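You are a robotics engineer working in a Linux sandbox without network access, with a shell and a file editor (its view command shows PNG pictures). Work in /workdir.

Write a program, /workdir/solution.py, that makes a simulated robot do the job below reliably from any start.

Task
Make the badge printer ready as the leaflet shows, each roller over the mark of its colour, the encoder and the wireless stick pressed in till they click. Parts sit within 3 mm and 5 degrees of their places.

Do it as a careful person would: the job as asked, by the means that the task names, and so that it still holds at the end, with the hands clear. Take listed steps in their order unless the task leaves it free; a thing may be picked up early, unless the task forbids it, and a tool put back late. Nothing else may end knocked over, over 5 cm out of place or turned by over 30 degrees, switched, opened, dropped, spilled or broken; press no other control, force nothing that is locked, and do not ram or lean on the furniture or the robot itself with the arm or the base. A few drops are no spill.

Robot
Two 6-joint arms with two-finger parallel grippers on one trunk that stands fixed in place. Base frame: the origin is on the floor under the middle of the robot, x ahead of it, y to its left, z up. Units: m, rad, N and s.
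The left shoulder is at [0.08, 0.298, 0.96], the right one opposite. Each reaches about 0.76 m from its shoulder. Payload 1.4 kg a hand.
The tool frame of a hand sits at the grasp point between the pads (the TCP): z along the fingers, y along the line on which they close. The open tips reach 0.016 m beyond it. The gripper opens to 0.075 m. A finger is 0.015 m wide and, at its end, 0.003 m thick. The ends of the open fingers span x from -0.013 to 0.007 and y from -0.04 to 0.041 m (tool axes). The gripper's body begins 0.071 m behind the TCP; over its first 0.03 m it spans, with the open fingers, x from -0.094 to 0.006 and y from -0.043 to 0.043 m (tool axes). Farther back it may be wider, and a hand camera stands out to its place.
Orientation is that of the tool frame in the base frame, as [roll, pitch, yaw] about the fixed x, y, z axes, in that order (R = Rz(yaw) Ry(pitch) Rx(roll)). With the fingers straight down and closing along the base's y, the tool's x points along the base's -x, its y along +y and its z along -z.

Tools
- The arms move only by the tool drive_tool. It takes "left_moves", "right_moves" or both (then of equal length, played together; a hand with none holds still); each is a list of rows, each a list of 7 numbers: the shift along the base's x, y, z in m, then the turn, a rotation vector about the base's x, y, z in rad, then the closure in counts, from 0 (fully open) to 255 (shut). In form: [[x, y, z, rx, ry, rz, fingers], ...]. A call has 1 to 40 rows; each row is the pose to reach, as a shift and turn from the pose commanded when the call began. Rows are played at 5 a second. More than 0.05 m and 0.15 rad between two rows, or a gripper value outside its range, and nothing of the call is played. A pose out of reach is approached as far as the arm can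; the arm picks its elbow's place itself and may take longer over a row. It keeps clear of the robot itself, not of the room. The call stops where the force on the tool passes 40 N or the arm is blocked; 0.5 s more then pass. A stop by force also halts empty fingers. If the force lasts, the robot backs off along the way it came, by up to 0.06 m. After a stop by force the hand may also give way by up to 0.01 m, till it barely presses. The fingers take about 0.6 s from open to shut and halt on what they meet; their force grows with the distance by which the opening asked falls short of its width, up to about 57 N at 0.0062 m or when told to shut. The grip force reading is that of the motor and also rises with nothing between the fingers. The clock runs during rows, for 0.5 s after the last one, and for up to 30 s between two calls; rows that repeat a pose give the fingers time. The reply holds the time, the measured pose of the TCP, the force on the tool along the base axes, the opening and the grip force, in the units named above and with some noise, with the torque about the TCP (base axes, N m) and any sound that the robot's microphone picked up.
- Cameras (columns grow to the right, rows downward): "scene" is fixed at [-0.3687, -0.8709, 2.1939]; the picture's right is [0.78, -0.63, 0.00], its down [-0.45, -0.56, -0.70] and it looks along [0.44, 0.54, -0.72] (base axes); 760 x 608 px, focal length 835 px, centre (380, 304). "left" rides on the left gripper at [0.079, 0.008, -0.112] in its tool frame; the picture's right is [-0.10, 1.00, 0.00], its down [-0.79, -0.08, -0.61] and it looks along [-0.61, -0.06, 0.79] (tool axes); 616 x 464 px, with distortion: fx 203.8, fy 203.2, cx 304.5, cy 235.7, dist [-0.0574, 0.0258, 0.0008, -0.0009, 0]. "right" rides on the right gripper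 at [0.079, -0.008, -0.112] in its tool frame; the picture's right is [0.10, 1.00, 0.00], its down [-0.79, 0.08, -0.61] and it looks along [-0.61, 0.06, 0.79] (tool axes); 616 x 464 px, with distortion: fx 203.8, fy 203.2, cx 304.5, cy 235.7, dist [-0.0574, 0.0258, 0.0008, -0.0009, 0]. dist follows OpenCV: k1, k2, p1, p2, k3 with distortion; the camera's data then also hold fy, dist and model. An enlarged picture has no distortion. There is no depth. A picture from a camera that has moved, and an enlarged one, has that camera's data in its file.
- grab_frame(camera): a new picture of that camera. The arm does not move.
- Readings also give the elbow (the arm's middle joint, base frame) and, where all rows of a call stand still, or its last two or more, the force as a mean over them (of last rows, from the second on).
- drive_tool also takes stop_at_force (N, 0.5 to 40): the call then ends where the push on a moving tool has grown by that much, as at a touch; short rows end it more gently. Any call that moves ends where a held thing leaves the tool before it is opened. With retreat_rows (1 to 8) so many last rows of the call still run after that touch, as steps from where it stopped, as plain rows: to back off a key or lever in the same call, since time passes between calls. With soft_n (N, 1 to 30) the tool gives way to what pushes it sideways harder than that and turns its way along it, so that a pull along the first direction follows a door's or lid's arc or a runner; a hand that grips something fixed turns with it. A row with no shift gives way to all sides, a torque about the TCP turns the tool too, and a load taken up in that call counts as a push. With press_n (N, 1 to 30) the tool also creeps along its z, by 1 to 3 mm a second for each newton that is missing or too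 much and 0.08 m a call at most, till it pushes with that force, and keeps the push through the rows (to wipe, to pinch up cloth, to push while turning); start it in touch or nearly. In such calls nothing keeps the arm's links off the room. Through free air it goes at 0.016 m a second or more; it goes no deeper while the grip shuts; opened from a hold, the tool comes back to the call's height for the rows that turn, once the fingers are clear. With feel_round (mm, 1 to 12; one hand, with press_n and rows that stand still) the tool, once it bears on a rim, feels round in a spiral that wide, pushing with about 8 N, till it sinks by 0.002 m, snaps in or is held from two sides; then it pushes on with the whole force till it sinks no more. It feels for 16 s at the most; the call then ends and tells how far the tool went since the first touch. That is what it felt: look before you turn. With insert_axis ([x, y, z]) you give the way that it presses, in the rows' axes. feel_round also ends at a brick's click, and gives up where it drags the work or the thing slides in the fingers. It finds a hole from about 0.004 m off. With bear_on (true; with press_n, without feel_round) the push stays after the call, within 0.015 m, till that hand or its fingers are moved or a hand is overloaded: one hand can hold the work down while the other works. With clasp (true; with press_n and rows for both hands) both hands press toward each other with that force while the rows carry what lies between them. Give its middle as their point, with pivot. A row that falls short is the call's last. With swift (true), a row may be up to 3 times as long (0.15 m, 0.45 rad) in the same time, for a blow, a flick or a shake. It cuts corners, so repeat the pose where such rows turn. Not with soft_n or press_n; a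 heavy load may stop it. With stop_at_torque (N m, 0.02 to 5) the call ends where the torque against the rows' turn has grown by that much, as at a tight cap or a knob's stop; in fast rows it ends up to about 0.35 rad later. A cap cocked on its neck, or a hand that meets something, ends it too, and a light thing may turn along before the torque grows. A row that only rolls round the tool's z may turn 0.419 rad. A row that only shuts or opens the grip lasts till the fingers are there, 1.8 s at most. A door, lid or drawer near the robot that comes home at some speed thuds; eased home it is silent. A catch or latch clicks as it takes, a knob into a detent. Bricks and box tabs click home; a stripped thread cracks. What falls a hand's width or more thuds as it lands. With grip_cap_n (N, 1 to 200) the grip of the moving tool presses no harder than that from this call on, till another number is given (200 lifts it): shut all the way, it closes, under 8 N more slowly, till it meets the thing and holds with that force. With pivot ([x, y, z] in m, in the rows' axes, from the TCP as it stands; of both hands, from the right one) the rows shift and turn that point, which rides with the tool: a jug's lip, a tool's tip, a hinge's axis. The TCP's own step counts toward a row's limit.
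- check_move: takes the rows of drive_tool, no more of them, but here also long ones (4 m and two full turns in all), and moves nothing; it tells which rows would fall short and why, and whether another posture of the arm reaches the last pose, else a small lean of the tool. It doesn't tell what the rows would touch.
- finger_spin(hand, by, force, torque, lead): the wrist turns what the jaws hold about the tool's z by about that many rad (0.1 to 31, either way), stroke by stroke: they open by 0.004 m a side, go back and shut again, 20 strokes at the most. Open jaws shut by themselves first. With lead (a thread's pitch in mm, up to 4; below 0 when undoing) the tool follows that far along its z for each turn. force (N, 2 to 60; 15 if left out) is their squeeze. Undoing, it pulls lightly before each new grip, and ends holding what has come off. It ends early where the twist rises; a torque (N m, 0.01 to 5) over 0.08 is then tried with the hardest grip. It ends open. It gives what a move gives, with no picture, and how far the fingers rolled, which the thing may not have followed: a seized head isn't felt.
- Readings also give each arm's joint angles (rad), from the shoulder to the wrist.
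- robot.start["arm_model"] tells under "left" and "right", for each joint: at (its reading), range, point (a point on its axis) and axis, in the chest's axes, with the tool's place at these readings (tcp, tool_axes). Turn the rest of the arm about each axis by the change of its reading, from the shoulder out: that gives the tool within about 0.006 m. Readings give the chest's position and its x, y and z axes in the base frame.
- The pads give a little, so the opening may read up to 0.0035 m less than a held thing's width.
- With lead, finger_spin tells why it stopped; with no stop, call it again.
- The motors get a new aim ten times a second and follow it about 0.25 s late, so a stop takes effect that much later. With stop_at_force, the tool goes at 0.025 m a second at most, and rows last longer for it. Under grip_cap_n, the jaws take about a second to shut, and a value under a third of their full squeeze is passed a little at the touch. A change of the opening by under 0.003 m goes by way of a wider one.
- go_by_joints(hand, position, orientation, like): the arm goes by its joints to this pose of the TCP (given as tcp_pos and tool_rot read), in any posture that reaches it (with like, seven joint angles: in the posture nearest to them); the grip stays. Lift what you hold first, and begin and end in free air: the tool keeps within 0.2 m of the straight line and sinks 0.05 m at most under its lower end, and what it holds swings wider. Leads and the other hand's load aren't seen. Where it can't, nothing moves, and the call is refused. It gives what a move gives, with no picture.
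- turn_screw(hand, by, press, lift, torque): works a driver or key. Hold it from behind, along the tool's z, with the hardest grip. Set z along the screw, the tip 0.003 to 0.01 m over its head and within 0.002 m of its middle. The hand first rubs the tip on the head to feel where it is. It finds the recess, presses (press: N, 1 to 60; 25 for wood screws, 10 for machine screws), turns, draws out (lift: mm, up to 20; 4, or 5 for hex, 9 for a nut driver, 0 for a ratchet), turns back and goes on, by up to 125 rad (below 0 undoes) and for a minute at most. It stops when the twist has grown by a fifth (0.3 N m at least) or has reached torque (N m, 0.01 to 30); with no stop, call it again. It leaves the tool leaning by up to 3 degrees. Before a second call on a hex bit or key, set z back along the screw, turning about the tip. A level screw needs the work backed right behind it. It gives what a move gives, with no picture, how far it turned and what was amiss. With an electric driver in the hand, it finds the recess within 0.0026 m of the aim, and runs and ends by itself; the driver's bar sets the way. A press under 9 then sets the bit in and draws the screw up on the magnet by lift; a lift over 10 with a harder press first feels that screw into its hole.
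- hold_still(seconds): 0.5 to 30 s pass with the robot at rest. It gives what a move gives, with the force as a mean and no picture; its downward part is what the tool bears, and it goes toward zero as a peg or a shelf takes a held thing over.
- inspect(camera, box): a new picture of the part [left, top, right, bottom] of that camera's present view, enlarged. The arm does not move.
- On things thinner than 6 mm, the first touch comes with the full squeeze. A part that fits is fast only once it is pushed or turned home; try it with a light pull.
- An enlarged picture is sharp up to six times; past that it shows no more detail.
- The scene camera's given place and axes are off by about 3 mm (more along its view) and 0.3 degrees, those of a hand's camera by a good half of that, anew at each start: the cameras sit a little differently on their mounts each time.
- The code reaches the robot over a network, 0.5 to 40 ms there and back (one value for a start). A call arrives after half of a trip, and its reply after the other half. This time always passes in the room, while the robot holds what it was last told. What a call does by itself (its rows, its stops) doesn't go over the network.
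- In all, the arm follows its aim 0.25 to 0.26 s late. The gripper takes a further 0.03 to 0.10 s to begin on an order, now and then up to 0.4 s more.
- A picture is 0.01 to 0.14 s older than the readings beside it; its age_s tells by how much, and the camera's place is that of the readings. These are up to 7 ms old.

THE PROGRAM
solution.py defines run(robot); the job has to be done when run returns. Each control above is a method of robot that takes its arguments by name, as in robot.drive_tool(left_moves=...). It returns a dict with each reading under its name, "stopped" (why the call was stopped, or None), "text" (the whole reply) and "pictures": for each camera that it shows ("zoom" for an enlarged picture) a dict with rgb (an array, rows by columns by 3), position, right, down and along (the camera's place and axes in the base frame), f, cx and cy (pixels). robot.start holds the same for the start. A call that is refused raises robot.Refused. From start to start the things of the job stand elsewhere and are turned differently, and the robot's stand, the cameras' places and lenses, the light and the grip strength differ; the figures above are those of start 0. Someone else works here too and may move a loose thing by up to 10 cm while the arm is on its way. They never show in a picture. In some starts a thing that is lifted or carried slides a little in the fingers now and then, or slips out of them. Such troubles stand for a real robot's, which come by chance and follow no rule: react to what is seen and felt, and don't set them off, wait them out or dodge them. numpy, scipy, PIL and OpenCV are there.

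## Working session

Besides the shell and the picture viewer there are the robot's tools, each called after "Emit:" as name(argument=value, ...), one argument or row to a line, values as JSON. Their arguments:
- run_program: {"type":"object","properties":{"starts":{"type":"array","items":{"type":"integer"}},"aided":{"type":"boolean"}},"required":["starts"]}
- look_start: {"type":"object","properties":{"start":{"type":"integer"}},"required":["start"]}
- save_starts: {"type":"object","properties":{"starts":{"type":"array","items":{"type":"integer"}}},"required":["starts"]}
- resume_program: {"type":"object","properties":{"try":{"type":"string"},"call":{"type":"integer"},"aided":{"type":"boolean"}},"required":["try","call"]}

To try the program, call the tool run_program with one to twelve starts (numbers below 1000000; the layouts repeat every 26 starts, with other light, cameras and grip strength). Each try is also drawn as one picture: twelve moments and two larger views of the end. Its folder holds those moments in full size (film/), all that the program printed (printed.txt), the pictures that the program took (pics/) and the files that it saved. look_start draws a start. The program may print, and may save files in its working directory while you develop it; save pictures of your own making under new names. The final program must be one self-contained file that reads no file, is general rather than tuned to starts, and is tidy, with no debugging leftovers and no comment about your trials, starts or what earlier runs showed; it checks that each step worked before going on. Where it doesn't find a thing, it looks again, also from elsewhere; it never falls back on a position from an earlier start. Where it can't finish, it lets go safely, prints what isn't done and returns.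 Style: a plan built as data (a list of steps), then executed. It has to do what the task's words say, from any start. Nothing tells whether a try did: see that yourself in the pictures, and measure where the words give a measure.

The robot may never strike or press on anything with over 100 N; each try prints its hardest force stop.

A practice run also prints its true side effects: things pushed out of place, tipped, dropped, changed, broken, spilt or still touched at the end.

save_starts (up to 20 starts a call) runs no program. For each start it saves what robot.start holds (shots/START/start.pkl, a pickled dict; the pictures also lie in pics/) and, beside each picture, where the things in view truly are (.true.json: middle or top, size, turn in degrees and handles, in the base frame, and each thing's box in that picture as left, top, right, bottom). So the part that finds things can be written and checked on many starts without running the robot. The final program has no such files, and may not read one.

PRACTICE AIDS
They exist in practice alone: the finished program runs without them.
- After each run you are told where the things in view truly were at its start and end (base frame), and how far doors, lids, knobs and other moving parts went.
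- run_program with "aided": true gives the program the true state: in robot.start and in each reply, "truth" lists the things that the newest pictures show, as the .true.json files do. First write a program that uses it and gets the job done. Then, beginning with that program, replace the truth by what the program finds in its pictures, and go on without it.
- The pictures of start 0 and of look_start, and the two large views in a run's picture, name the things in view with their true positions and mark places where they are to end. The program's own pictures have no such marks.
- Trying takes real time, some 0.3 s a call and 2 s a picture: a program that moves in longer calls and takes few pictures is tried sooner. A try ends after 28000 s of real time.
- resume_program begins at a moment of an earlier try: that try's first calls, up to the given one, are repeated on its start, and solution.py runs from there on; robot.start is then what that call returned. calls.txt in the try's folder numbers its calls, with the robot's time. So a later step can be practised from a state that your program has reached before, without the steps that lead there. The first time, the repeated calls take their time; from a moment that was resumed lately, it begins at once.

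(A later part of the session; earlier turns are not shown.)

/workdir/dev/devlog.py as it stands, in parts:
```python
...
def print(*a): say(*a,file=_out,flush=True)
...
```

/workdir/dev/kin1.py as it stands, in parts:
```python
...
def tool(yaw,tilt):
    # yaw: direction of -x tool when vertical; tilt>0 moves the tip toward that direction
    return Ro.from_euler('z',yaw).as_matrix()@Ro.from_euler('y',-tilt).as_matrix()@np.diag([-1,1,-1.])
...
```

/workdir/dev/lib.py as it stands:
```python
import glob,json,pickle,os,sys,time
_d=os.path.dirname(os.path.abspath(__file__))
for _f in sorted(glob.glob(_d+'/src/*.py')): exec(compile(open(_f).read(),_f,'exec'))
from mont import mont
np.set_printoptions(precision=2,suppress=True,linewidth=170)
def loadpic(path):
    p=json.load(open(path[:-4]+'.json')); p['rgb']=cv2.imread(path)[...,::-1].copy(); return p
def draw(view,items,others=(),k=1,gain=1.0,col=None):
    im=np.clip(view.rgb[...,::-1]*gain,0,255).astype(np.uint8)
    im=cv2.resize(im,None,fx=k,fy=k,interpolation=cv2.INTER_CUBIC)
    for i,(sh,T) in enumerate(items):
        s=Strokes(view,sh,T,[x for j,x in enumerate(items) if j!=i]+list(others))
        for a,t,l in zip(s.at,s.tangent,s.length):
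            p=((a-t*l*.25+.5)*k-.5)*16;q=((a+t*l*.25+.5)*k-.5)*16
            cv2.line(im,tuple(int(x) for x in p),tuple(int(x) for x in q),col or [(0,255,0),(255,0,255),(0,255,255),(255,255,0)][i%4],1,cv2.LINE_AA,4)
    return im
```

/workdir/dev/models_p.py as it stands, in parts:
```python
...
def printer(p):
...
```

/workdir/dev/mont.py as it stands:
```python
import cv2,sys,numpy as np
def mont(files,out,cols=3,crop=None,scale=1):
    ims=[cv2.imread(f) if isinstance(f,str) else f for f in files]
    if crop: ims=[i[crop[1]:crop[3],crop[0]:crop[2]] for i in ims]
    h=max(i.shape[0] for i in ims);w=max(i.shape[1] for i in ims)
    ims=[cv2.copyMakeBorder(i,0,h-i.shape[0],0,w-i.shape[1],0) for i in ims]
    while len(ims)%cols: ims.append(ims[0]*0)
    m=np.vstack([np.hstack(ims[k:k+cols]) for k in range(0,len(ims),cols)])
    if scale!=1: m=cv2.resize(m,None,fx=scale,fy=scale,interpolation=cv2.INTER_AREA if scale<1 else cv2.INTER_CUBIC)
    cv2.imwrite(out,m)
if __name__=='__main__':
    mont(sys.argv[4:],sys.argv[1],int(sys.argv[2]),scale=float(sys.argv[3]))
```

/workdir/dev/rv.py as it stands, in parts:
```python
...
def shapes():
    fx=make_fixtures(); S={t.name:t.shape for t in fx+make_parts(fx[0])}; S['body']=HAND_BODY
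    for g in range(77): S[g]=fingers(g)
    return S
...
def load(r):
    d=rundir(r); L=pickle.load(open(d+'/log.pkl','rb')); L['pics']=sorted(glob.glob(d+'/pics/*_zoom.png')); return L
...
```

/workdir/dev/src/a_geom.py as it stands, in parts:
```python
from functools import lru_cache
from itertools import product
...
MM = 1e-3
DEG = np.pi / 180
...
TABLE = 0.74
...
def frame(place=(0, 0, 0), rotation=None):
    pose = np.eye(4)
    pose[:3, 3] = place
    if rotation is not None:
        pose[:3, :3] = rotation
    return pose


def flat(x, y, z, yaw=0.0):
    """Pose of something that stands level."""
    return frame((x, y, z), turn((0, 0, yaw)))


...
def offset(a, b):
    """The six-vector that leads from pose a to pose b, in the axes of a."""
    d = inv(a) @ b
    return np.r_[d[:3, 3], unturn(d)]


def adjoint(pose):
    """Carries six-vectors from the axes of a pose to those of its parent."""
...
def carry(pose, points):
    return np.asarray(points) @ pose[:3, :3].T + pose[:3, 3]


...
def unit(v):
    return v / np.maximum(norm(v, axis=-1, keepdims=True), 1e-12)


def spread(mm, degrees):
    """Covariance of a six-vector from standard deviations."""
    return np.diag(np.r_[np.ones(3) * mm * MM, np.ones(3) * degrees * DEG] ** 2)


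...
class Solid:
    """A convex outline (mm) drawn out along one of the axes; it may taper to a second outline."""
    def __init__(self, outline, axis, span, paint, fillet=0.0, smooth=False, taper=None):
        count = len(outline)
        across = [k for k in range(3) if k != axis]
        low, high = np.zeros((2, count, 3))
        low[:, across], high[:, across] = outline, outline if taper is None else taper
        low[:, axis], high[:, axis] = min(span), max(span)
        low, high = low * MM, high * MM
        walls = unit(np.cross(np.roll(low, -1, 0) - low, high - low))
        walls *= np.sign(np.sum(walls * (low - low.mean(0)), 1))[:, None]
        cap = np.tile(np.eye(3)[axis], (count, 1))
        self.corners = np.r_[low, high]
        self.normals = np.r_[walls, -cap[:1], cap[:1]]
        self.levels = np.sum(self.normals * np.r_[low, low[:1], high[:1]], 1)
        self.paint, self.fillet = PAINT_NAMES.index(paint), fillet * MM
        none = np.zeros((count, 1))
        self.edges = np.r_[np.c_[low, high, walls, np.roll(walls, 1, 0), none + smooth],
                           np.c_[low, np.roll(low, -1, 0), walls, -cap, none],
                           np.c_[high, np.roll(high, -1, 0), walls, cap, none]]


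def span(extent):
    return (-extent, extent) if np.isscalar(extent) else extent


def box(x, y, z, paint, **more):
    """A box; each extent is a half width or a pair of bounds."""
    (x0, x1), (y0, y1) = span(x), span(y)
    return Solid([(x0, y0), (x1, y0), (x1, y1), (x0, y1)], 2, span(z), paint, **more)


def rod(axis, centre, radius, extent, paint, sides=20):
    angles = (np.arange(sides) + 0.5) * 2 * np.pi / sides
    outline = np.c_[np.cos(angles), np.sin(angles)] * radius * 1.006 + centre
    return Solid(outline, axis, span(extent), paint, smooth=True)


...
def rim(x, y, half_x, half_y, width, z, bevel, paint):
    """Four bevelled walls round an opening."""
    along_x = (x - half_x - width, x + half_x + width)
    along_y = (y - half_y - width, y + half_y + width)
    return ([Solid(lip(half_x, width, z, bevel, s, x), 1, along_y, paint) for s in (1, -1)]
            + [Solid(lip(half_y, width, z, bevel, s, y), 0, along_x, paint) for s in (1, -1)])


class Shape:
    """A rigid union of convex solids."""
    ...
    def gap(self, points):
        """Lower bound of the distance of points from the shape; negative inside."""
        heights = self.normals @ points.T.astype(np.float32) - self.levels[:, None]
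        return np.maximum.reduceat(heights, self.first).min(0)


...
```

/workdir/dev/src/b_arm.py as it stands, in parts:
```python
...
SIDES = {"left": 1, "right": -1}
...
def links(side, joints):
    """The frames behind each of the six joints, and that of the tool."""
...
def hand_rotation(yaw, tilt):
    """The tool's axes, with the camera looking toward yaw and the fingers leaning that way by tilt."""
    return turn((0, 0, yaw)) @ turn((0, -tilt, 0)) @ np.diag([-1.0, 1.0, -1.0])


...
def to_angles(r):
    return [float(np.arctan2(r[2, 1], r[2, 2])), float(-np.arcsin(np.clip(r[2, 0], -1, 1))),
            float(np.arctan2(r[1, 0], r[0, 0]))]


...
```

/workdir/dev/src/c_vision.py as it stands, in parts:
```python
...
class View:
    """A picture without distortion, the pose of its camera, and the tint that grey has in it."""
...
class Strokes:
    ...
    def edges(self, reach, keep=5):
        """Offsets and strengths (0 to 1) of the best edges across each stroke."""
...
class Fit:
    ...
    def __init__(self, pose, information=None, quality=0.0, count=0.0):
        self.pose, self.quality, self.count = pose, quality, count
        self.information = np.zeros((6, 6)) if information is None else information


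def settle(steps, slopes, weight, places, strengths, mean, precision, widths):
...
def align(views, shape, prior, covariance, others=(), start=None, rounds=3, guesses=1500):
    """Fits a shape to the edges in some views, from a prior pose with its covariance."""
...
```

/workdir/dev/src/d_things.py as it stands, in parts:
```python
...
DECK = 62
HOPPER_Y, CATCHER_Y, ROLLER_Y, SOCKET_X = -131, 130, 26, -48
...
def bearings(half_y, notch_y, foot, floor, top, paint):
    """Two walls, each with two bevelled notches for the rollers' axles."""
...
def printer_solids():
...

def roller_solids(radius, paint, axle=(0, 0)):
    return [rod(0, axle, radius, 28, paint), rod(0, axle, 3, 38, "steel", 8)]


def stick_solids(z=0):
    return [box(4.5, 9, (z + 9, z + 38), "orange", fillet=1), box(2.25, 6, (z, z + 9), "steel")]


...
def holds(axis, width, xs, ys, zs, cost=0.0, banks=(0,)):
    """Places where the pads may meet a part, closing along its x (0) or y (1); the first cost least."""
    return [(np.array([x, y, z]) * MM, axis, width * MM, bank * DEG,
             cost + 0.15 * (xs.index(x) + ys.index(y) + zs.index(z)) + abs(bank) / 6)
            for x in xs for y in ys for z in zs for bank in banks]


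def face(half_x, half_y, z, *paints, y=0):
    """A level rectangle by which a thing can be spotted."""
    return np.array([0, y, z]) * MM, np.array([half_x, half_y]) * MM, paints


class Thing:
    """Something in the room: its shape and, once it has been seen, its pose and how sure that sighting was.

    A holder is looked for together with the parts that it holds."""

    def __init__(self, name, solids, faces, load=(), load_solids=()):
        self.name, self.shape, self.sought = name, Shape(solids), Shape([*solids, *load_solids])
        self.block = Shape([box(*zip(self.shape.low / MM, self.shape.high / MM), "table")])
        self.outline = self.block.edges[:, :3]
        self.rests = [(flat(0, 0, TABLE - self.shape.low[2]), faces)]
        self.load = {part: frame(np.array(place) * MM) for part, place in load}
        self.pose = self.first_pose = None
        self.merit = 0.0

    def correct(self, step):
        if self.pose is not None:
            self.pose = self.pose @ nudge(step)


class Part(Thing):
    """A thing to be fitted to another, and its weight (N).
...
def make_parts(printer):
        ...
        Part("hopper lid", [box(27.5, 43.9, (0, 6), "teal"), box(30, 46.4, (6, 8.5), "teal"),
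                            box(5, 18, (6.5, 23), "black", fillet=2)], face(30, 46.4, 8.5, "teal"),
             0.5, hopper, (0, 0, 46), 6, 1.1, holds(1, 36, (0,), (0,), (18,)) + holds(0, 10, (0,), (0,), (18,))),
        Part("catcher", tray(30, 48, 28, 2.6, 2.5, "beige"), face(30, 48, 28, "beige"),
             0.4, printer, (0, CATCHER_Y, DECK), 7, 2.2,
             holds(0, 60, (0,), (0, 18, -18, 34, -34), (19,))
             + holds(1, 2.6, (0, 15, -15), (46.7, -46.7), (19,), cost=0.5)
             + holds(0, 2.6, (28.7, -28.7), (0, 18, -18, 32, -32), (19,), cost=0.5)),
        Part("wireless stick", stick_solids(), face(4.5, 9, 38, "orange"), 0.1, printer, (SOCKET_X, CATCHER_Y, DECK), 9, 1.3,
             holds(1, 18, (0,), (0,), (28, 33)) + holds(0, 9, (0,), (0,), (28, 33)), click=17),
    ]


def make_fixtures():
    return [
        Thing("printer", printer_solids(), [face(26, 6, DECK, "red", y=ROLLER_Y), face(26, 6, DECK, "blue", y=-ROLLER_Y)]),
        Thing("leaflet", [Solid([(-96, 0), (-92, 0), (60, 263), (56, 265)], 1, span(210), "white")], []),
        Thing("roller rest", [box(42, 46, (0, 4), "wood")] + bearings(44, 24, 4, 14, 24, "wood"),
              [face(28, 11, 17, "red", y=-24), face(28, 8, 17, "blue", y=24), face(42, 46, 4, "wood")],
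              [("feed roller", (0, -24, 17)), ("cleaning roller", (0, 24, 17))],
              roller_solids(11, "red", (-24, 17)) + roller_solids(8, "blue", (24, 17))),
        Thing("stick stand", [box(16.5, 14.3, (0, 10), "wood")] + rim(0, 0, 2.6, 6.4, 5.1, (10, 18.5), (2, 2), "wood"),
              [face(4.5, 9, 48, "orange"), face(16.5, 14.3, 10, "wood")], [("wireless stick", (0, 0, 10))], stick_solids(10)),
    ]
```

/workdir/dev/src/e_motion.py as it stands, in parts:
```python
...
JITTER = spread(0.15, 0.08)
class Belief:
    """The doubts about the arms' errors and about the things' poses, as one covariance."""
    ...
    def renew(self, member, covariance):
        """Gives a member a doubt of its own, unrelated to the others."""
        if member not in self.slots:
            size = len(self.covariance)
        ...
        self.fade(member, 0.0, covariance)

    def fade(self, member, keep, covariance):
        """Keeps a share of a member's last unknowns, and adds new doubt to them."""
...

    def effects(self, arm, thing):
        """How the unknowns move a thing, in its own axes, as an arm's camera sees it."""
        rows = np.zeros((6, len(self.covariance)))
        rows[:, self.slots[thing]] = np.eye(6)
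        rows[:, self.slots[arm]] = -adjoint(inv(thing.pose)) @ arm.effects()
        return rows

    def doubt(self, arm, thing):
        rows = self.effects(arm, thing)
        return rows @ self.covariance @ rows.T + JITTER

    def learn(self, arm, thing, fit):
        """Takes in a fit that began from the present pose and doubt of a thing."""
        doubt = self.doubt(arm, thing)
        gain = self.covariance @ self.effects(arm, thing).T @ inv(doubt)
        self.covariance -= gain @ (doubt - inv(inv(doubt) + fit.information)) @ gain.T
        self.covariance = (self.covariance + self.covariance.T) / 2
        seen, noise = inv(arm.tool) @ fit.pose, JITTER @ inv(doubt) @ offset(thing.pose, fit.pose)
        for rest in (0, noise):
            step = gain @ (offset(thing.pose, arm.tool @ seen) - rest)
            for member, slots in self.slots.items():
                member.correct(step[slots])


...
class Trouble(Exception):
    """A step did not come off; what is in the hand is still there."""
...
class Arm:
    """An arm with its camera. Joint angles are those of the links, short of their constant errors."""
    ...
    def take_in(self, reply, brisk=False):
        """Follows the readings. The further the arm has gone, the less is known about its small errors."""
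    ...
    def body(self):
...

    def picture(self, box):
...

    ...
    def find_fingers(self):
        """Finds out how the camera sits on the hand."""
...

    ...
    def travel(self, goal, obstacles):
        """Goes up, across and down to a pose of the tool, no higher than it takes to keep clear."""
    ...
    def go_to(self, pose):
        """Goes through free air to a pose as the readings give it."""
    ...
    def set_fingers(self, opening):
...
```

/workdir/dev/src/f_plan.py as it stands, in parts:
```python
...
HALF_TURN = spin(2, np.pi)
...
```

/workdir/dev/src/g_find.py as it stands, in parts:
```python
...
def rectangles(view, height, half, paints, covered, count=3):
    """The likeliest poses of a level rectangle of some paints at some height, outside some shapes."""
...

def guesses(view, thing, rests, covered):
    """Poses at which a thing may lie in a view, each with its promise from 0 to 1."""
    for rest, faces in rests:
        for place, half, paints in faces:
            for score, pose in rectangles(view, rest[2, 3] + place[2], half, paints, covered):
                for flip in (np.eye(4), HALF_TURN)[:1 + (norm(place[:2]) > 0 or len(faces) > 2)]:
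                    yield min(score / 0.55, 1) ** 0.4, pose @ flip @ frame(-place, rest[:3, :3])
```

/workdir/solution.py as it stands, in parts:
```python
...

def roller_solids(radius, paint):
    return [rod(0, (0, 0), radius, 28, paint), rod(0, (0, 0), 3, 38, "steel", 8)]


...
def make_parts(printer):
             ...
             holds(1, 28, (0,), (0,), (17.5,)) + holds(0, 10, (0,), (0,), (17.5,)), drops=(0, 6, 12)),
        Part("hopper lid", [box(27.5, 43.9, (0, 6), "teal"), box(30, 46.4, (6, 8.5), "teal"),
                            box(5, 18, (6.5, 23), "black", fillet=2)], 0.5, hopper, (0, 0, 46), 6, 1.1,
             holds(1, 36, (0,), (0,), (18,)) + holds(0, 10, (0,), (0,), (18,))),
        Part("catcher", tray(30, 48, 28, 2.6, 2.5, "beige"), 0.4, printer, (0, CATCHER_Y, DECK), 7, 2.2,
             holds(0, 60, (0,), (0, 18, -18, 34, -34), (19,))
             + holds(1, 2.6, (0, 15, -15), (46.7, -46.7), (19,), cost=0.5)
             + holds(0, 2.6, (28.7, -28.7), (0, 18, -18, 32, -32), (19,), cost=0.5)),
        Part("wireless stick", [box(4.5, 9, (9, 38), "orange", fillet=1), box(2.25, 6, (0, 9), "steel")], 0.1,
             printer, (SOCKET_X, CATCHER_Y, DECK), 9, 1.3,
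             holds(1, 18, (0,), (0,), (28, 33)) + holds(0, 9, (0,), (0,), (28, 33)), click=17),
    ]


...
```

View /workdir/dev/ov.png

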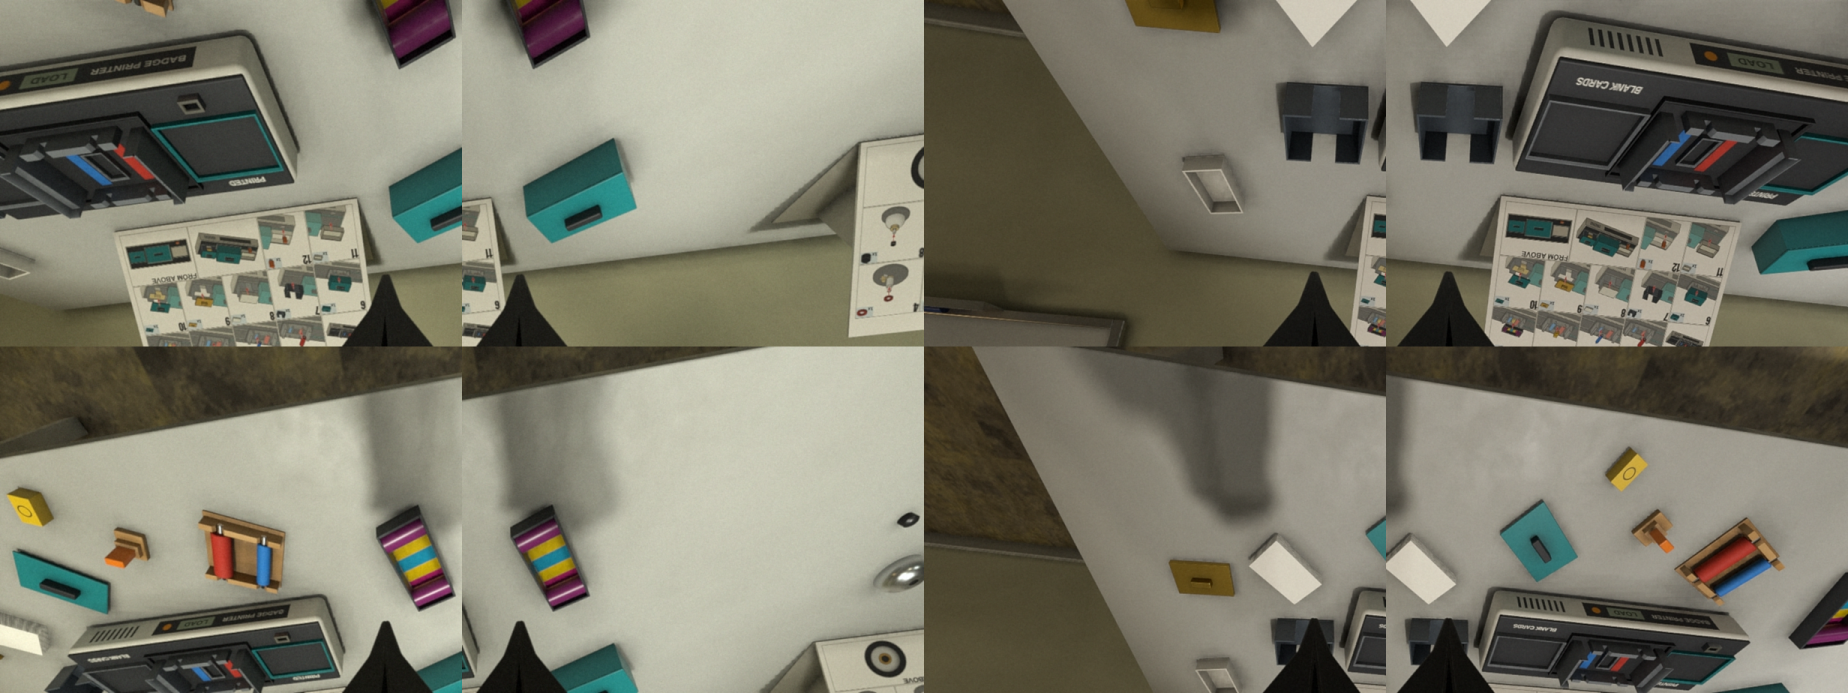

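```bash
cd /workdir/dev; cp -r src src_bak1; python - <<'P'
import re
def sub(path, a, b, n=1):
    s=open(path).read(); assert s.count(a)>=1,(path,a); open(path,'w').write(s.replace(a,b) if n==0 else s.replace(a,b,n))
sub('src/a_geom.py','from functools import lru_cache','from copy import copy\nfrom functools import lru_cache')
sub('src/a_geom.py','''                           np.c_[high, np.roll(high, -1, 0), walls, cap, none]]
''','''                           np.c_[high, np.roll(high, -1, 0), walls, cap, none]]

    def moved(self, shift):
        solid = copy(self)
        solid.corners, solid.levels = self.corners + shift, self.levels + self.normals @ shift
        solid.edges = self.edges + np.r_[shift, shift, np.zeros(7)]
        return solid
''')
d='src/d_things.py'
sub(d,'''def roller_solids(radius, paint, axle=(0, 0)):
    return [rod(0, axle, radius, 28, paint), rod(0, axle, 3, 38, "steel", 8)]


def stick_solids(z=0):
    return [box(4.5, 9, (z + 9, z + 38), "orange", fillet=1), box(2.25, 6, (z, z + 9), "steel")]
''','''def roller_solids(radius, paint):
    return [rod(0, (0, 0), radius, 28, paint), rod(0, (0, 0), 3, 38, "steel", 8)]
''')
s=open(d).read()
a=s.index('class Thing:'); b=s.index('    def correct(self, step):')
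s=s[:a]+'''class Thing:
    """Something in the room, the parts that it holds and, once it has been seen, its pose and that sighting's merit."""

    def __init__(self, name, solids, faces, load=()):
        self.name, self.shape, self.faces = name, Shape(solids), faces
        self.block = Shape([box(*zip(self.shape.low / MM, self.shape.high / MM), "table")])
        self.outline = self.block.edges[:, :3]
        self.load = {part: np.array(place) * MM for part, place in load}
        self.pose, self.merit = None, 0.0

    def loaded(self):
        """The shape and the faces of the thing together with what it holds."""
        solids = [solid.moved(place) for part, place in self.load.items() for solid in part.shape.solids]
        faces = [(centre + place, *rest) for part, place in self.load.items() for centre, *rest in part.faces]
        return Shape(self.shape.solids + solids) if solids else self.shape, self.faces + faces

'''+s[b:]
s=s.replace('''Part("wireless stick", stick_solids(), face(4.5, 9, 38, "orange"), 0.1, printer, (SOCKET_X, CATCHER_Y, DECK), 9, 1.3,''',
'''Part("wireless stick", [box(4.5, 9, (9, 38), "orange", fillet=1), box(2.25, 6, (0, 9), "steel")],
             face(4.5, 9, 38, "orange"), 0.1, printer, (SOCKET_X, CATCHER_Y, DECK), 9, 1.3,''')
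a=s.index('def make_fixtures():')
s=s[:a]+'''def make_holders(parts):
    return [
        Thing("roller rest", [box(42, 46, (0, 4), "wood")] + bearings(44, 24, 4, 14, 24, "wood"), [face(42, 46, 4, "wood")],
              [(parts["feed roller"], (0, -24, 17)), (parts["cleaning roller"], (0, 24, 17))]),
        Thing("stick stand", [box(16.5, 14.3, (0, 10), "wood")] + rim(0, 0, 2.6, 6.4, 5.1, (10, 18.5), (2, 2), "wood"),
              [face(16.5, 14.3, 10, "wood")], [(parts["wireless stick"], (0, 0, 10))]),
    ]


def make_printer():
    return Thing("printer", printer_solids(), [face(26, 6, DECK, "red", y=ROLLER_Y), face(26, 6, DECK, "blue", y=-ROLLER_Y)])


def make_leaflet():
    return Thing("leaflet", [Solid([(-96, 0), (-92, 0), (60, 263), (56, 265)], 1, span(210), "white")], [])
'''
open(d,'w').write(s)
e='src/e_motion.py'
sub(e,'''    def effects(self, arm, thing):
        """How the unknowns move a thing, in its own axes, as an arm's camera sees it."""
        rows = np.zeros((6, len(self.covariance)))
        rows[:, self.slots[thing]] = np.eye(6)
        rows[:, self.slots[arm]] = -adjoint(inv(thing.pose)) @ arm.effects()
        return rows

    def doubt(self, arm, thing):
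        rows = self.effects(arm, thing)
        return rows @ self.covariance @ rows.T + JITTER
''','''    def tie(self, thing, carrier):
        """Adds to a thing's doubt that of the thing which carries it."""
        mixing = np.eye(len(self.covariance))
        mixing[np.ix_(self.slots[thing], self.slots[carrier])] = adjoint(inv(thing.pose) @ carrier.pose)
        self.covariance = mixing @ self.covariance @ mixing.T

    def effects(self, arm, pose, thing=None):
        """How the unknowns move a pose, or the thing at it, in its own axes, as an arm's camera sees it."""
        rows = np.zeros((6, len(self.covariance)))
        rows[:, self.slots[arm]] = -adjoint(inv(pose)) @ arm.effects()
        if thing:
            rows[:, self.slots[thing]] = np.eye(6)
        return rows

    def doubt(self, arm, pose, thing=None):
        rows = self.effects(arm, pose, thing)
        return rows @ self.covariance @ rows.T + JITTER
''')
sub(e,'''        doubt = self.doubt(arm, thing)
        gain = self.covariance @ self.effects(arm, thing).T @ inv(doubt)''','''        doubt = self.doubt(arm, thing.pose, thing)
        gain = self.covariance @ self.effects(arm, thing.pose, thing).T @ inv(doubt)''')
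sub('src/c_vision.py','''        self.information = np.zeros((6, 6)) if information is None else information
''','''        self.information = np.zeros((6, 6)) if information is None else information
        self.merit = quality * count / (count + 3)
''')
g='src/g_find.py'
s=open(g).read(); a=s.index('def guesses(')
s=s[:a]+'''def guesses(view, shape, faces, covered):
    """Poses at which a shape may stand on the table in a view, each with its promise from 0 to 1."""
    lopsided = any(centre[1] for centre, _, _ in faces)
    for centre, half, paints in faces:
        for score, pose in rectangles(view, TABLE - shape.low[2] + centre[2], half, paints, covered):
            for flip in (np.eye(4), HALF_TURN)[:1 + lopsided]:
                yield min(score / 0.55, 1) ** 0.4, pose @ flip @ frame(-centre)


def limits(across, along, height, tilt, yaw):
    return np.array([across * MM, along * MM, height * MM, tilt * DEG, tilt * DEG, yaw * DEG])


def level_doubt(mm, degrees):
    """The doubt about something that stands on the table."""
    return np.diag(limits(mm, mm, 0.3, 0.1, degrees) ** 2)


def clash(thing, pose, other):
    """Whether a thing at some pose would stand where another does."""
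    relative = inv(other.pose) @ pose
    return any(shape.gap(carry(step, np.r_[points, points / 2] * (1, 1, 0)) * (1, 1, 0) + (0, 0, shape.middle[2])).min() < -0.004
               for shape, step, points in ((other.block, relative, thing.outline), (thing.block, inv(relative), other.outline)))


DOUBTFUL, FAIR, SURE = 0.33, 0.45, 0.55
UNSEEN, SURPRISE = level_doubt(40, 30), spread(3.5, 0.6)
# The things that are easiest to tell come first, and are then kept out of the search for the others.
SEARCH_ORDER = ["roller rest", "ribbon cassette", "hood", "stick stand", "card weight", "encoder", "feed roller",
                "cleaning roller", "wireless stick", "hopper lid", "hopper", "card stack", "catcher"]
# Rounds of looking: for the left and the right hand x, y, z, and yaw and tilt in degrees. The first two cover the table.
LOOKOUTS = [
    [(0.49, 0.42, 1.05, 0, 35), (0.49, -0.14, 1.05, 0, 35)],
    [(0.36, 0.42, 1.02, 0, 14), (0.36, -0.14, 1.02, 0, 14)],
    [(0.52, 0.22, 1.0, -10, 26), (0.48, -0.36, 1.0, -10, 26)],
    [(0.47, 0.56, 1.0, 15, 26), (0.47, -0.02, 1.0, 15, 26)],
    [(0.36, 0.26, 0.98, 0, 14), (0.34, -0.34, 0.98, 0, 14)],
    [(0.33, 0.56, 0.98, 15, 14), (0.33, 0.0, 0.98, 15, 14)],
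]
HALVES = ([50, 30, 350, 255], [266, 30, 566, 255])


class Bench:
    """The arms, the things on the table, and all that has to do with seeing them."""

    def __init__(self, robot):
        self.belief = Belief()
        self.arms = [Arm(robot, name, self.belief) for name in SIDES]
        self.printer, self.leaflet = make_printer(), make_leaflet()
        self.parts = {part.name: part for part in make_parts(self.printer)}
        self.holders = make_holders(self.parts)
        self.stock = [self.printer, self.leaflet, *self.holders, *self.parts.values()]
        self.fitted, self.ground = [], None

    def things(self, but=None):
        return [thing for thing in self.stock if thing.pose is not None and thing is not but]

    def scene(self, *but):
        return [(thing.shape, thing.pose) for thing in self.things() if thing not in but]

    def blocks(self, but=None):
        return [(thing.shape if thing is self.leaflet else thing.block, thing.pose) for thing in self.things(but)]

    def holder_of(self, part):
        return next((holder for holder in self.holders if part in holder.load), None)

    def loose(self):
        """The things that stand on the table by themselves, in the order of the search."""
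        return sorted((thing for thing in self.stock[2:] if thing not in self.fitted and not self.holder_of(thing)),
                      key=lambda thing: SEARCH_ORDER.index(thing.name))

    def put(self, thing, pose, doubt, carrier=None):
        thing.pose = pose
        self.belief.renew(thing, doubt)
        if carrier:
            self.belief.tie(thing, carrier)

    def forget(self, thing):
        for each in (thing, *thing.load):
            each.pose, each.merit = None, 0.0

    def observe(self, arm, view, thing):
        """Takes in what a picture from an arm's present pose tells about a thing; gives the merit of that."""
        view.pose = arm.tool @ arm.mount
        shape, others = thing.loaded()[0], self.scene(thing, *thing.load) + arm.body()
        doubt = self.belief.doubt(arm, thing.pose, thing)
        fit = align([view], shape, thing.pose, doubt, others)
        if 0 < fit.quality < 0.55:
            to_thing = adjoint(inv(thing.pose) @ arm.tool)
            wider = align([view], shape, thing.pose, doubt + to_thing @ SURPRISE @ to_thing.T, others)
            if wider.quality > max(fit.quality + 0.1, 0.35) and wider.count > 6:
                self.belief.fade(arm, 1.0, np.pad(SURPRISE, (0, 6)))
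                fit = wider
        if fit.quality < 0.3 or fit.count < 6:
            return 0.0
        self.belief.learn(arm, thing, fit)
        return fit.merit

    def sightings(self, arm, view, thing):
        """The places in a view where a thing may be, each as merit, guess and fit."""
        view.pose = arm.tool @ arm.mount
        shape, faces = thing.loaded()
        sure = [(other.shape, other.pose) for other in self.things(thing)
                if (self.holder_of(other) or other).merit >= SURE and other not in thing.load]
        for promise, guess in guesses(view, shape, faces, sure + arm.body()[:1]):
            ray, rough = unit(carry(inv(guess), view.pose[:3, 3])), np.diag([0, 0, 0, 0, 0, (4 * DEG) ** -2])
            rough[:3, :3] = (np.eye(3) - np.outer(ray, ray)) / (4 * MM) ** 2
            fit = align([view], shape, guess, inv(inv(self.belief.doubt(arm, guess) + UNSEEN) + rough), sure + arm.body())
            yield promise * fit.merit, guess, fit

    def search(self, views, thing, least):
        """Takes the best sighting of a thing, if that is better than the last and than any other at its place."""
        options = [(*sighting, arm, view) for arm, view in views for sighting in self.sightings(arm, view, thing)]
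        for merit, guess, fit, arm, view in sorted(options, key=lambda option: -option[0]):
            rivals = [other for other in [self.printer] + self.loose()
                      if other is not thing and other.pose is not None and clash(thing, fit.pose, other)]
            if merit > max([least, thing.merit] + [other.merit + (other is self.printer) for other in rivals]):
                for other in rivals:
                    self.forget(other)
                self.put(thing, guess, UNSEEN)
                self.belief.learn(arm, thing, fit)
                for part, place in thing.load.items():
                    self.put(part, thing.pose @ frame(place), level_doubt(1, 1), thing)
                thing.merit = max(merit, *[self.observe(*other, thing) for other in views if other[1] is not view])
                return

    def search_leaflet(self, views):
        """Tries the leaflet at places behind the printer."""
        for arm, view in views:
            view.pose = arm.tool @ arm.mount
        others = self.scene(self.leaflet) + [piece for arm in self.arms for piece in arm.body()]
        fit = max((align([view for _, view in views], self.leaflet.shape, self.printer.pose @ flat(x, y, 0, yaw * DEG),
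                         level_doubt(20, 4) + spread(1, 0.3), others)
                   for x, y, yaw in product((0.19, 0.24, 0.29), (-0.1, -0.05, 0, 0.05, 0.1), (-7, 7))),
                  key=lambda fit: fit.quality * fit.count)
        merit = fit.quality * fit.count / (fit.count + 15)
        if merit > self.leaflet.merit:
            self.put(self.leaflet, fit.pose, level_doubt(1, 0.1), self.printer)
            self.leaflet.merit = merit

    def study(self, views):
        """Looks in pictures from the arms' present poses for what is known, and then for all that is not sure."""
        for thing in [self.printer] + self.loose():
            if thing.pose is not None:
                thing.merit = max(thing.merit, *[self.observe(arm, view, thing) for arm, view in views])
        if self.printer.merit < SURE:
            self.search(views, self.printer, FAIR)
        if self.printer.pose is None:
            return
        self.printer.merit = 1.0
        if self.leaflet.merit < FAIR:
            self.search_leaflet(views)
        for least in (SURE, DOUBTFUL):
            for thing in self.loose():
                if thing.merit < SURE:
                    self.search(views, thing, least)

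    def look_round(self, lookouts):
        goals = {arm: frame(place, hand_rotation(yaw * DEG, tilt * DEG)) for arm, (*place, yaw, tilt) in zip(self.arms, lookouts)}
        for arm in sorted(self.arms, key=lambda arm: arm.side * (arm.tool[1, 3] - goals[arm][1, 3])):
            if arm.grey is None:
                arm.go_to(goals[arm])
                arm.grey = arm.picture([108, 10, 508, 310]).grey
                arm.find_fingers()
                arm.set_fingers(0)
            else:
                arm.opening = 0
                arm.travel(goals[arm], self.blocks())
        self.study([(arm, arm.picture(half)) for arm in self.arms for half in HALVES])

    def survey(self):
        """Looks from one place after another until all that is needed has been found."""
        for thing in self.loose():
            thing.merit = min(thing.merit, FAIR)
        for count, lookouts in enumerate(LOOKOUTS + LOOKOUTS[:2]):
            self.look_round(lookouts)
            needed = [self.printer] + [thing for thing in self.loose() if thing.load or thing not in self.holders]
            if count and all(thing.merit >= FAIR for thing in needed):
                break
        missing = [thing.name for thing in needed if thing.pose is None]
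        if missing:
            raise Trouble("not found: " + ", ".join(missing))
        if self.ground is None:
            self.ground = np.concatenate([carry(thing.pose, thing.block.corners)[:, :2] for thing in self.things()])
'''
open(g,'w').write(s)
P
cat > t37.py <<'P'
# replay of logged surveys through the finder
from rv import *
import pickle
class R:
    def __init__(s,n): s.start=pickle.load(open('/workdir/shots/%d/start.pkl'%n,'rb'))
_sg=Bench.sightings; REC=[]
def sg(self,arm,view,thing):
    for m,g,f in _sg(self,arm,view,thing):
        REC.append((thing.name,m,f.pose)); yield m,g,f
Bench.sightings=sg
for r in sys.argv[1:]:
    L=load(r); b=Bench(R(int(r.split('start')[1]))); t0=time.time(); REC.clear(); ims=[]
    for rnd in (L['survey'][4:],L['survey'][:4]):
        views=[]
        for s in rnd:
            arm=b.arms[s['arm']=='right']; arm.mount=s['mount']; arm.grey=s['grey']
            T=links(arm.side,s['motors'])[-1]
            if norm(arm.motors-s['motors'])>1e-4: arm.take_in({arm.name+'_tcp_pos':T[:3,3],arm.name+'_tool_rot':to_angles(T),arm.name+'_finger_gap':0,'text':''},True)
            views.append((arm,View(loadpic(L['pics'][s['n']-1]),arm.tool@arm.mount,s['grey'])))
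        b.study(views)
        print(r,'%.0fs'%(time.time()-t0),' '.join('%s%.2f'%(t.name.split()[-1][:4],t.merit) for t in b.stock if t.merit))
        for arm,v in views: v.pose=arm.tool@arm.mount; ims.append(draw(v,b.scene(),arm.body()))
    P=inv(L['poses']['printer'])
    out=[]
    for t in b.stock:
        if t.pose is None: out.append(t.name+' MISSING'); continue
        d=offset(P@L['poses'][t.name],inv(b.printer.pose)@t.pose)
        bad=max([m for n,m,T in REC if n==t.name and norm((T-t.pose)[:2,3])>.03],default=0)
        out.append('%s %.0fmm %.0f° (f%.2f)'%(t.name.split()[-1][:4],norm(d[:2])/MM,(d[5]/DEG+90)%180-90,bad))
    print('   ',', '.join(out),'| leaflet',b.leaflet.pose is not None and offset(b.printer.pose,b.leaflet.pose)[[0,1,5]]/(MM,MM,DEG))
    cv2.imwrite('ov_%s.png'%r,cv2.resize(np.vstack([np.hstack(ims[:4]),np.hstack(ims[4:])]),None,fx=.75,fy=.75,interpolation=cv2.INTER_AREA))
P
sed -i 's/fx=make_fixtures(); S={t.name:t.shape for t in fx+make_parts(fx\[0\])};/pr=make_printer(); ps=make_parts(pr); S={t.name:t.shape for t in [pr,make_leaflet()]+ps+make_holders({p.name:p for p in ps})};/' rv.py
mv src/h_job.py h_job_old.py
(OMP_NUM_THREADS=1 python t37.py 015_start5 015_start0 > o1.txt 2>&1 &  OMP_NUM_THREADS=1 python t37.py 015_start9 012_start2 >o2.txt 2>&1; wait); cat o1.txt o2.txt
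```

```text
015_start5 27s prin1.00 leaf0.69 hood0.77 hopp0.66 catc0.64
015_start5 38s prin1.00 leaf0.69 rest0.64 stan0.70 enco0.63 cass0.62 hood0.77 hopp0.66 stac0.64 weig0.60 lid0.65 catc0.64
    prin 0mm 0° (f0.27), leaf 71mm 1° (f0.00), rest 4mm 0° (f0.26), stan 4mm 0° (f0.18), roll 5mm 0° (f0.00), roll 6mm 0° (f0.00), enco 3mm 0° (f0.14), cass 5mm 0° (f0.10), hood 5mm -0° (f0.22), hopp 4mm -0° (f0.18), stac 3mm -0° (f0.23), weig 4mm 1° (f0.12), lid 3mm -0° (f0.37), catc 5mm -0° (f0.23), stic 4mm 0° (f0.00) | leaflet [268.4   39.     0.69]
015_start0 26s prin1.00 leaf0.61 hood0.80 hopp0.59 catc0.62
015_start0 37s prin1.00 leaf0.61 rest0.60 stan0.73 enco0.70 cass0.48 hood0.80 hopp0.67 stac0.61 weig0.76 lid0.71 catc0.62
    prin 0mm 0° (f0.23), leaf 84mm 6° (f0.00), rest 1mm -0° (f0.26), stan 2mm -1° (f0.15), roll 1mm -0° (f0.00), roll 2mm -0° (f0.00), enco 2mm 1° (f0.11), cass 2mm -0° (f0.12), hood 2mm -0° (f0.07), hopp 3mm -0° (f0.31), stac 3mm 0° (f0.38), weig 3mm 0° (f0.00), lid 2mm -0° (f0.31), catc 3mm 0° (f0.12), stic 2mm -1° (f0.00) | leaflet [259.95 -39.53   6.29]
015_start9 26s prin1.00 leaf0.70 hood0.79 weig0.48 catc0.65
015_start9 37s prin1.00 leaf0.70 rest0.72 stan0.72 enco0.72 cass0.63 hood0.79 hopp0.71 stac0.69 weig0.60 lid0.40 catc0.65
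    prin 0mm 0° (f0.25), leaf 32mm 12° (f0.00), rest 4mm 0° (f0.28), stan 4mm 2° (f0.11), roll 3mm 0° (f0.00), roll 3mm 0° (f0.00), enco 3mm -1° (f0.15), cass 3mm -0° (f0.15), hood 3mm 0° (f0.07), hopp 4mm -0° (f0.16), stac 4mm -0° (f0.29), weig 4mm -0° (f0.00), lid 4mm -0° (f0.25), catc 6mm 0° (f0.25), stic 4mm 2° (f0.00) | leaflet [230.71  25.81  11.9 ]
012_start2 23s prin1.00 leaf0.46 stan0.77 hood0.75 catc0.86
012_start2 33s prin1.00 leaf0.46 rest0.73 stan0.77 enco0.60 cass0.58 hood0.75 hopp0.65 stac0.71 weig0.66 lid0.49 catc0.86
    prin 0mm 0° (f0.71), leaf 103mm 2° (f0.00), rest 5mm -0° (f0.28), stan 6mm -0° (f0.13), roll 5mm -0° (f0.00), roll 5mm -0° (f0.00), enco 4mm 0° (f0.05), cass 6mm -0° (f0.13), hood 6mm 0° (f0.15), hopp 4mm 0° (f0.33), stac 5mm -0° (f0.30), weig 4mm 0° (f0.20), lid 5mm 0° (f0.18), catc 5mm 0° (f0.40), stic 6mm -0° (f0.00) | leaflet [250.72 -69.12   2.23]
```

View /workdir/dev/ov_012_start2.png

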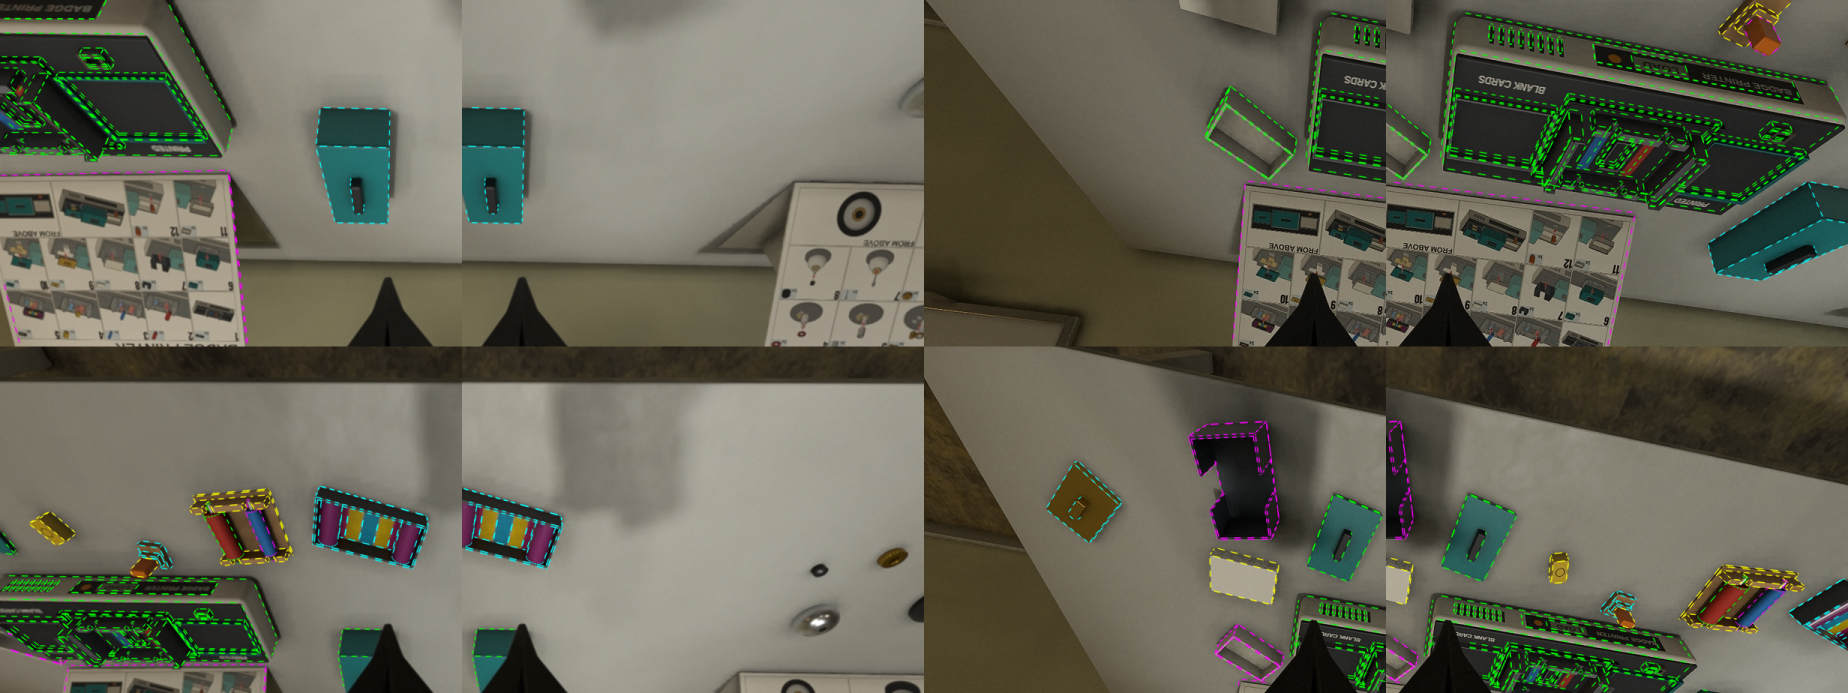

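```bash
cd /workdir/dev; grep -h -B3 "^DONE" ../runs/012_start*/log.txt | grep -v "^--" | grep -A1 -E "pic[0-9]+ (feed|clean|enco|ribb|hood|hopper|card|catch|wire)" | grep -v "^--" | paste - - | awk '{print}' | sed 's/sd\[.*\] [0-9.]*s//' | grep DONE | cut -c1-150 | sed 's/^ *pic[0-9]* //; s/\tDONE.*//' | sort | head -50
cat > t38.py <<'P'
from lib import *
LAY={int(k):v for k,v in json.load(open('layouts.json')).items()}
LAY[4].update({'badge printer':dict(centre=[0.58,0.13,.79],yaw=-90)}); LAY[8].update({'badge printer':dict(centre=[0.53,0.18,.79],yaw=-90)})
lf=make_leaflet(); out={}
for s in range(20):
    vs=[View(pickle.load(open('/workdir/shots/%d/start.pkl'%n,'rb'))['pictures']['scene']) for n in (s,s+26)]
    P=flat(*LAY[s]['badge printer']['centre'][:2],TABLE); res=[]
    for v in vs:
        f=max((align([v],lf.shape,P@flat(x,y,0,yaw*DEG),level_doubt(25,5)+spread(4,.4)) for x,y,yaw in product((.2,.27),(-.08,0,.08),(-7,7))),key=lambda f:f.quality*f.count)
        res.append((f.quality,offset(P,f.pose)[[0,1,5]]/(MM,MM,DEG)))
    print(s,res); out[s]=list(max(res,key=lambda r:r[0])[1])
json.dump(out,open('leaflets.json','w'))
P
python t38.py
```

```text
DONE card stack [-4.7 -1.1 0.2 0.2 -2.2 0.3]	    pic108 hood q0.72 n37 d[0.1 -0.1 -0.5 -0.1 0.2 -0.0] 
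DONE card stack [0.5 0.1 0.7 0.7 -0.1 -0.3]	    pic79 hood q0.69 n32 d[-0.1 -0.2 -0.2 0.1 0.0 0.0] 
DONE card weight [-0.0 0.0 0.1 0.0 0.0 0.0]	    pic127 hood q0.73 n38 d[0.1 0.0 0.4 0.0 0.1 0.0] 
DONE card weight [-1.5 -0.1 0.6 -0.0 -0.5 0.2]	    pic87 hood q0.67 n33 d[-0.0 0.1 0.5 0.1 -0.0 0.0] 
DONE card weight [0.0 0.0 0.0 0.0 0.0 -0.0]	    pic97 hood q0.00 n0 d[-0.0 0.0 0.0 -0.0 0.0 -0.0] 
DONE catcher [-0.5 -0.1 -0.4 -0.3 0.6 -0.3]	    pic112 hood q0.79 n13 d[0.0 -0.0 0.0 0.1 -0.0 0.0] 
DONE catcher [-0.9 2.4 1.8 -4.4 0.6 -0.2]	    pic20 feed roller q0.65 n21 d[-1.1 0.6 0.2 0.0 -1.7 -0.0] 
DONE catcher [0.2 -0.2 0.3 -0.2 -0.1 0.3]	    pic114 hood q0.58 n3 d[-0.0 0.0 -0.0 0.0 -0.0 -0.0] 
DONE cleaning roller [-0.6 -0.5 0.2 -0.0 0.0 -0.1]	    pic32 encoder q0.54 n16 d[-0.2 -0.1 0.1 -0.2 -0.2 -0.2] 
DONE encoder [-0.2 -0.1 0.1 -0.2 -0.2 -0.2]	    pic41 ribbon cassette q0.47 n111 d[0.3 -0.3 -1.4 0.3 0.1 0.4] 
DONE feed roller [-1.1 0.6 0.2 0.0 -1.7 -0.0]	    pic26 cleaning roller q0.77 n25 d[-0.6 -0.5 0.2 -0.0 0.0 -0.1] 
DONE hood [0.2 -0.5 -1.0 -0.1 -0.4 0.0]	    pic68 hood q0.71 n43 d[-0.1 0.0 0.3 -0.0 0.0 0.0] 
DONE hopper [-0.5 -0.4 -0.9 0.2 0.1 -0.4]	    pic92 hood q0.22 n7 d[0.3 -0.0 0.0 0.0 0.1 0.0] 
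DONE hopper [1.0 -0.4 -1.3 -0.4 0.2 -0.2]	    pic72 hood q0.58 n5 d[0.1 0.0 -0.0 0.0 -0.0 0.0] 
DONE hopper lid [0.5 0.4 -0.1 0.1 0.1 -0.2]	    pic100 hood q0.75 n38 d[0.1 -0.0 0.2 0.0 0.0 0.0] 
DONE hopper lid [5.8 -1.6 3.9 0.1 1.1 -0.3]	    pic153 hood q0.83 n35 d[0.2 -0.0 0.1 0.0 0.1 -0.0] 
DONE ribbon cassette [0.3 -0.3 -1.4 0.3 0.1 0.4]	    pic62 hood q0.62 n37 d[0.3 -0.7 -1.1 -0.1 -0.4 0.0] 
DONE wireless stick [-0.6 0.2 -0.2 0.3 -1.4 -0.2]	
card stack q0.94 n16 d[0.2 0.3 0.9 0.3 -0.2 -0.2] 
card weight q0.57 n18 d[-0.3 2.6 0.6 -0.4 0.0 -0.5] 
catcher q0.49 n69 d[-0.1 -0.0 0.1 0.4 -0.6 -0.1] 
cleaning roller q0.72 n22 d[0.5 0.3 -0.4 -0.3 -0.0 0.1] 
cleaning roller q0.76 n23 d[0.1 -0.4 0.6 0.2 0.2 0.1] 
cleaning roller q0.82 n30 d[0.0 0.0 0.3 -0.1 0.1 0.8] 
encoder q0.49 n15 d[-0.4 -0.0 0.2 -0.2 -0.4 0.4] 
encoder q0.55 n15 d[0.3 -0.0 0.0 -0.1 0.3 -0.1] 
encoder q0.78 n25 d[0.0 0.4 0.4 0.0 0.1 0.2] 
feed roller q0.55 n16 d[-0.1 0.7 0.8 0.0 0.3 -0.3] 
feed roller q0.60 n17 d[0.5 0.6 0.3 0.1 0.2 -0.1] 
feed roller q0.70 n27 d[0.6 -0.0 0.4 -0.0 0.2 0.5] 
hood q0.59 n43 d[-0.5 -1.9 -3.0 -1.3 0.2 0.6] 
hood q0.63 n43 d[-0.4 -0.2 -1.6 -0.2 -0.3 0.3] 
hood q0.84 n32 d[-1.1 -1.1 0.5 -0.5 0.2 0.2] 
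hopper lid q0.53 n32 d[4.0 2.4 1.0 0.5 0.1 -0.7] 
hopper lid q0.54 n38 d[-0.1 -0.5 -0.4 0.1 -0.3 -0.1] 
hopper q0.56 n100 d[0.6 0.4 -0.5 -0.1 -0.4 0.0] 
ribbon cassette q0.35 n76 d[0.4 0.3 -0.5 0.9 0.1 -0.2] 
ribbon cassette q0.40 n92 d[0.4 0.6 -0.4 -0.4 0.3 0.1] 
ribbon cassette q0.45 n99 d[0.6 -0.5 -0.9 0.1 -0.1 0.5] 
wireless stick q0.46 n9 d[2.0 -1.9 1.2 2.8 -0.4 -1.3] 
wireless stick q0.57 n12 d[-1.0 1.6 0.3 0.7 -0.0 0.7] 
0 [(np.float64(0.6761639491790262), array([256.98, -37.9 ,   5.45])), (np.float64(0.6591136957948203), array([268.27, -64.93,   5.69]))]
1 [(np.float64(0.6105728670493722), array([297.32,  11.31,   0.17])), (np.float64(0.698073440691858), array([300.13,  12.93,   0.62]))]
2 [(np.float64(0.6434577308893857), array([253.73, -61.12,   2.29])), (np.float64(0.8312957711774123), array([265.51, -46.12,   1.61]))]
3 [(np.float64(0.610242038943556), array([228.11,  80.15,  -3.83])), (np.float64(0.6509254800058667), array([233.75,  62.83,  -5.09]))]
4 [(np.float64(0.7119465459597173), array([272.44, -60.71,   3.1 ])), (np.float64(0.747850083741834), array([269.8 , -62.11,   3.13]))]
5 [(np.float64(0.6740855856422404), array([286.35,  70.22,   0.48])), (np.float64(0.6218131050214714), array([261.13,  38.63,   0.81]))]
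6 [(np.float64(0.6351993644597952), array([182.36,  -1.92,   2.22])), (np.float64(0.6552136253703447), array([180.27,  -6.84,   1.94]))]
7 [(np.float64(0.684218665648453), array([307.67,  14.21,   1.76])), (np.float64(0.6427989325855147), array([287.44,  36.75,   1.59]))]
8 [(np.float64(0.7174630834380554), array([210.97, -29.64,   4.02])), (np.float64(0.5855175046164338), array([203.81, -53.8 ,   4.55]))]
9 [(np.float64(0.7411555014506916), array([246.93,  43.43,  11.32])), (np.float64(0.8125230372071628), array([243.33,  49.12,  11.35]))]
10 [(np.float64(0.9643443525630366), array([291.9 ,  33.14,  -2.6 ])), (np.float64(0.6014940579437368), array([304.31,  14.48,  -3.48]))]
11 [(np.float64(0.7401514433978434), array([269.62,  53.13,   4.3 ])), (np.float64(0.6361310322063198), array([270.01,  33.72,   4.54]))]
12 [(np.float64(0.6189387635474768), array([227.97,  52.49,  -5.41])), (np.float64(0.6483804299684732), array([233.67,  50.32,  -5.57]))]
13 [(np.float64(0.6566979804935925), array([226.47, -75.36,   6.43])), (np.float64(0.7465307674595016), array([229.47, -93.48,   6.48]))]
14 [(np.float64(0.7958164968798002), array([261.34,   9.22,   4.88])), (np.float64(0.7159582426220185), array([251.31,  26.65,   4.68]))]
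15 [(np.float64(0.6700315739141476), array([297.71, -14.29,   5.98])), (np.float64(0.646421162886898), array([287.01,  11.65,   5.65]))]
16 [(np.float64(0.6938822651000245), array([285.1 , -61.54,  -3.25])), (np.float64(0.6234795146993289), array([269.72, -42.11,  -3.27]))]
17 [(np.float64(0.6755299217179755), array([192.41,  28.7 ,   2.06])), (np.float64(0.6697538713635471), array([181.87,  40.58,   2.48]))]
18 [(np.float64(0.7803060475302093), array([273.73, -35.84,  12.26])), (np.float64(0.6461296648714643), array([261.27, -35.13,  12.8 ]))]
19 [(np.float64(0.6271622098206416), array([275.07,  37.62,   1.69])), (np.float64(0.6899524511347406), array([289.06,  27.59,   0.29]))]
```

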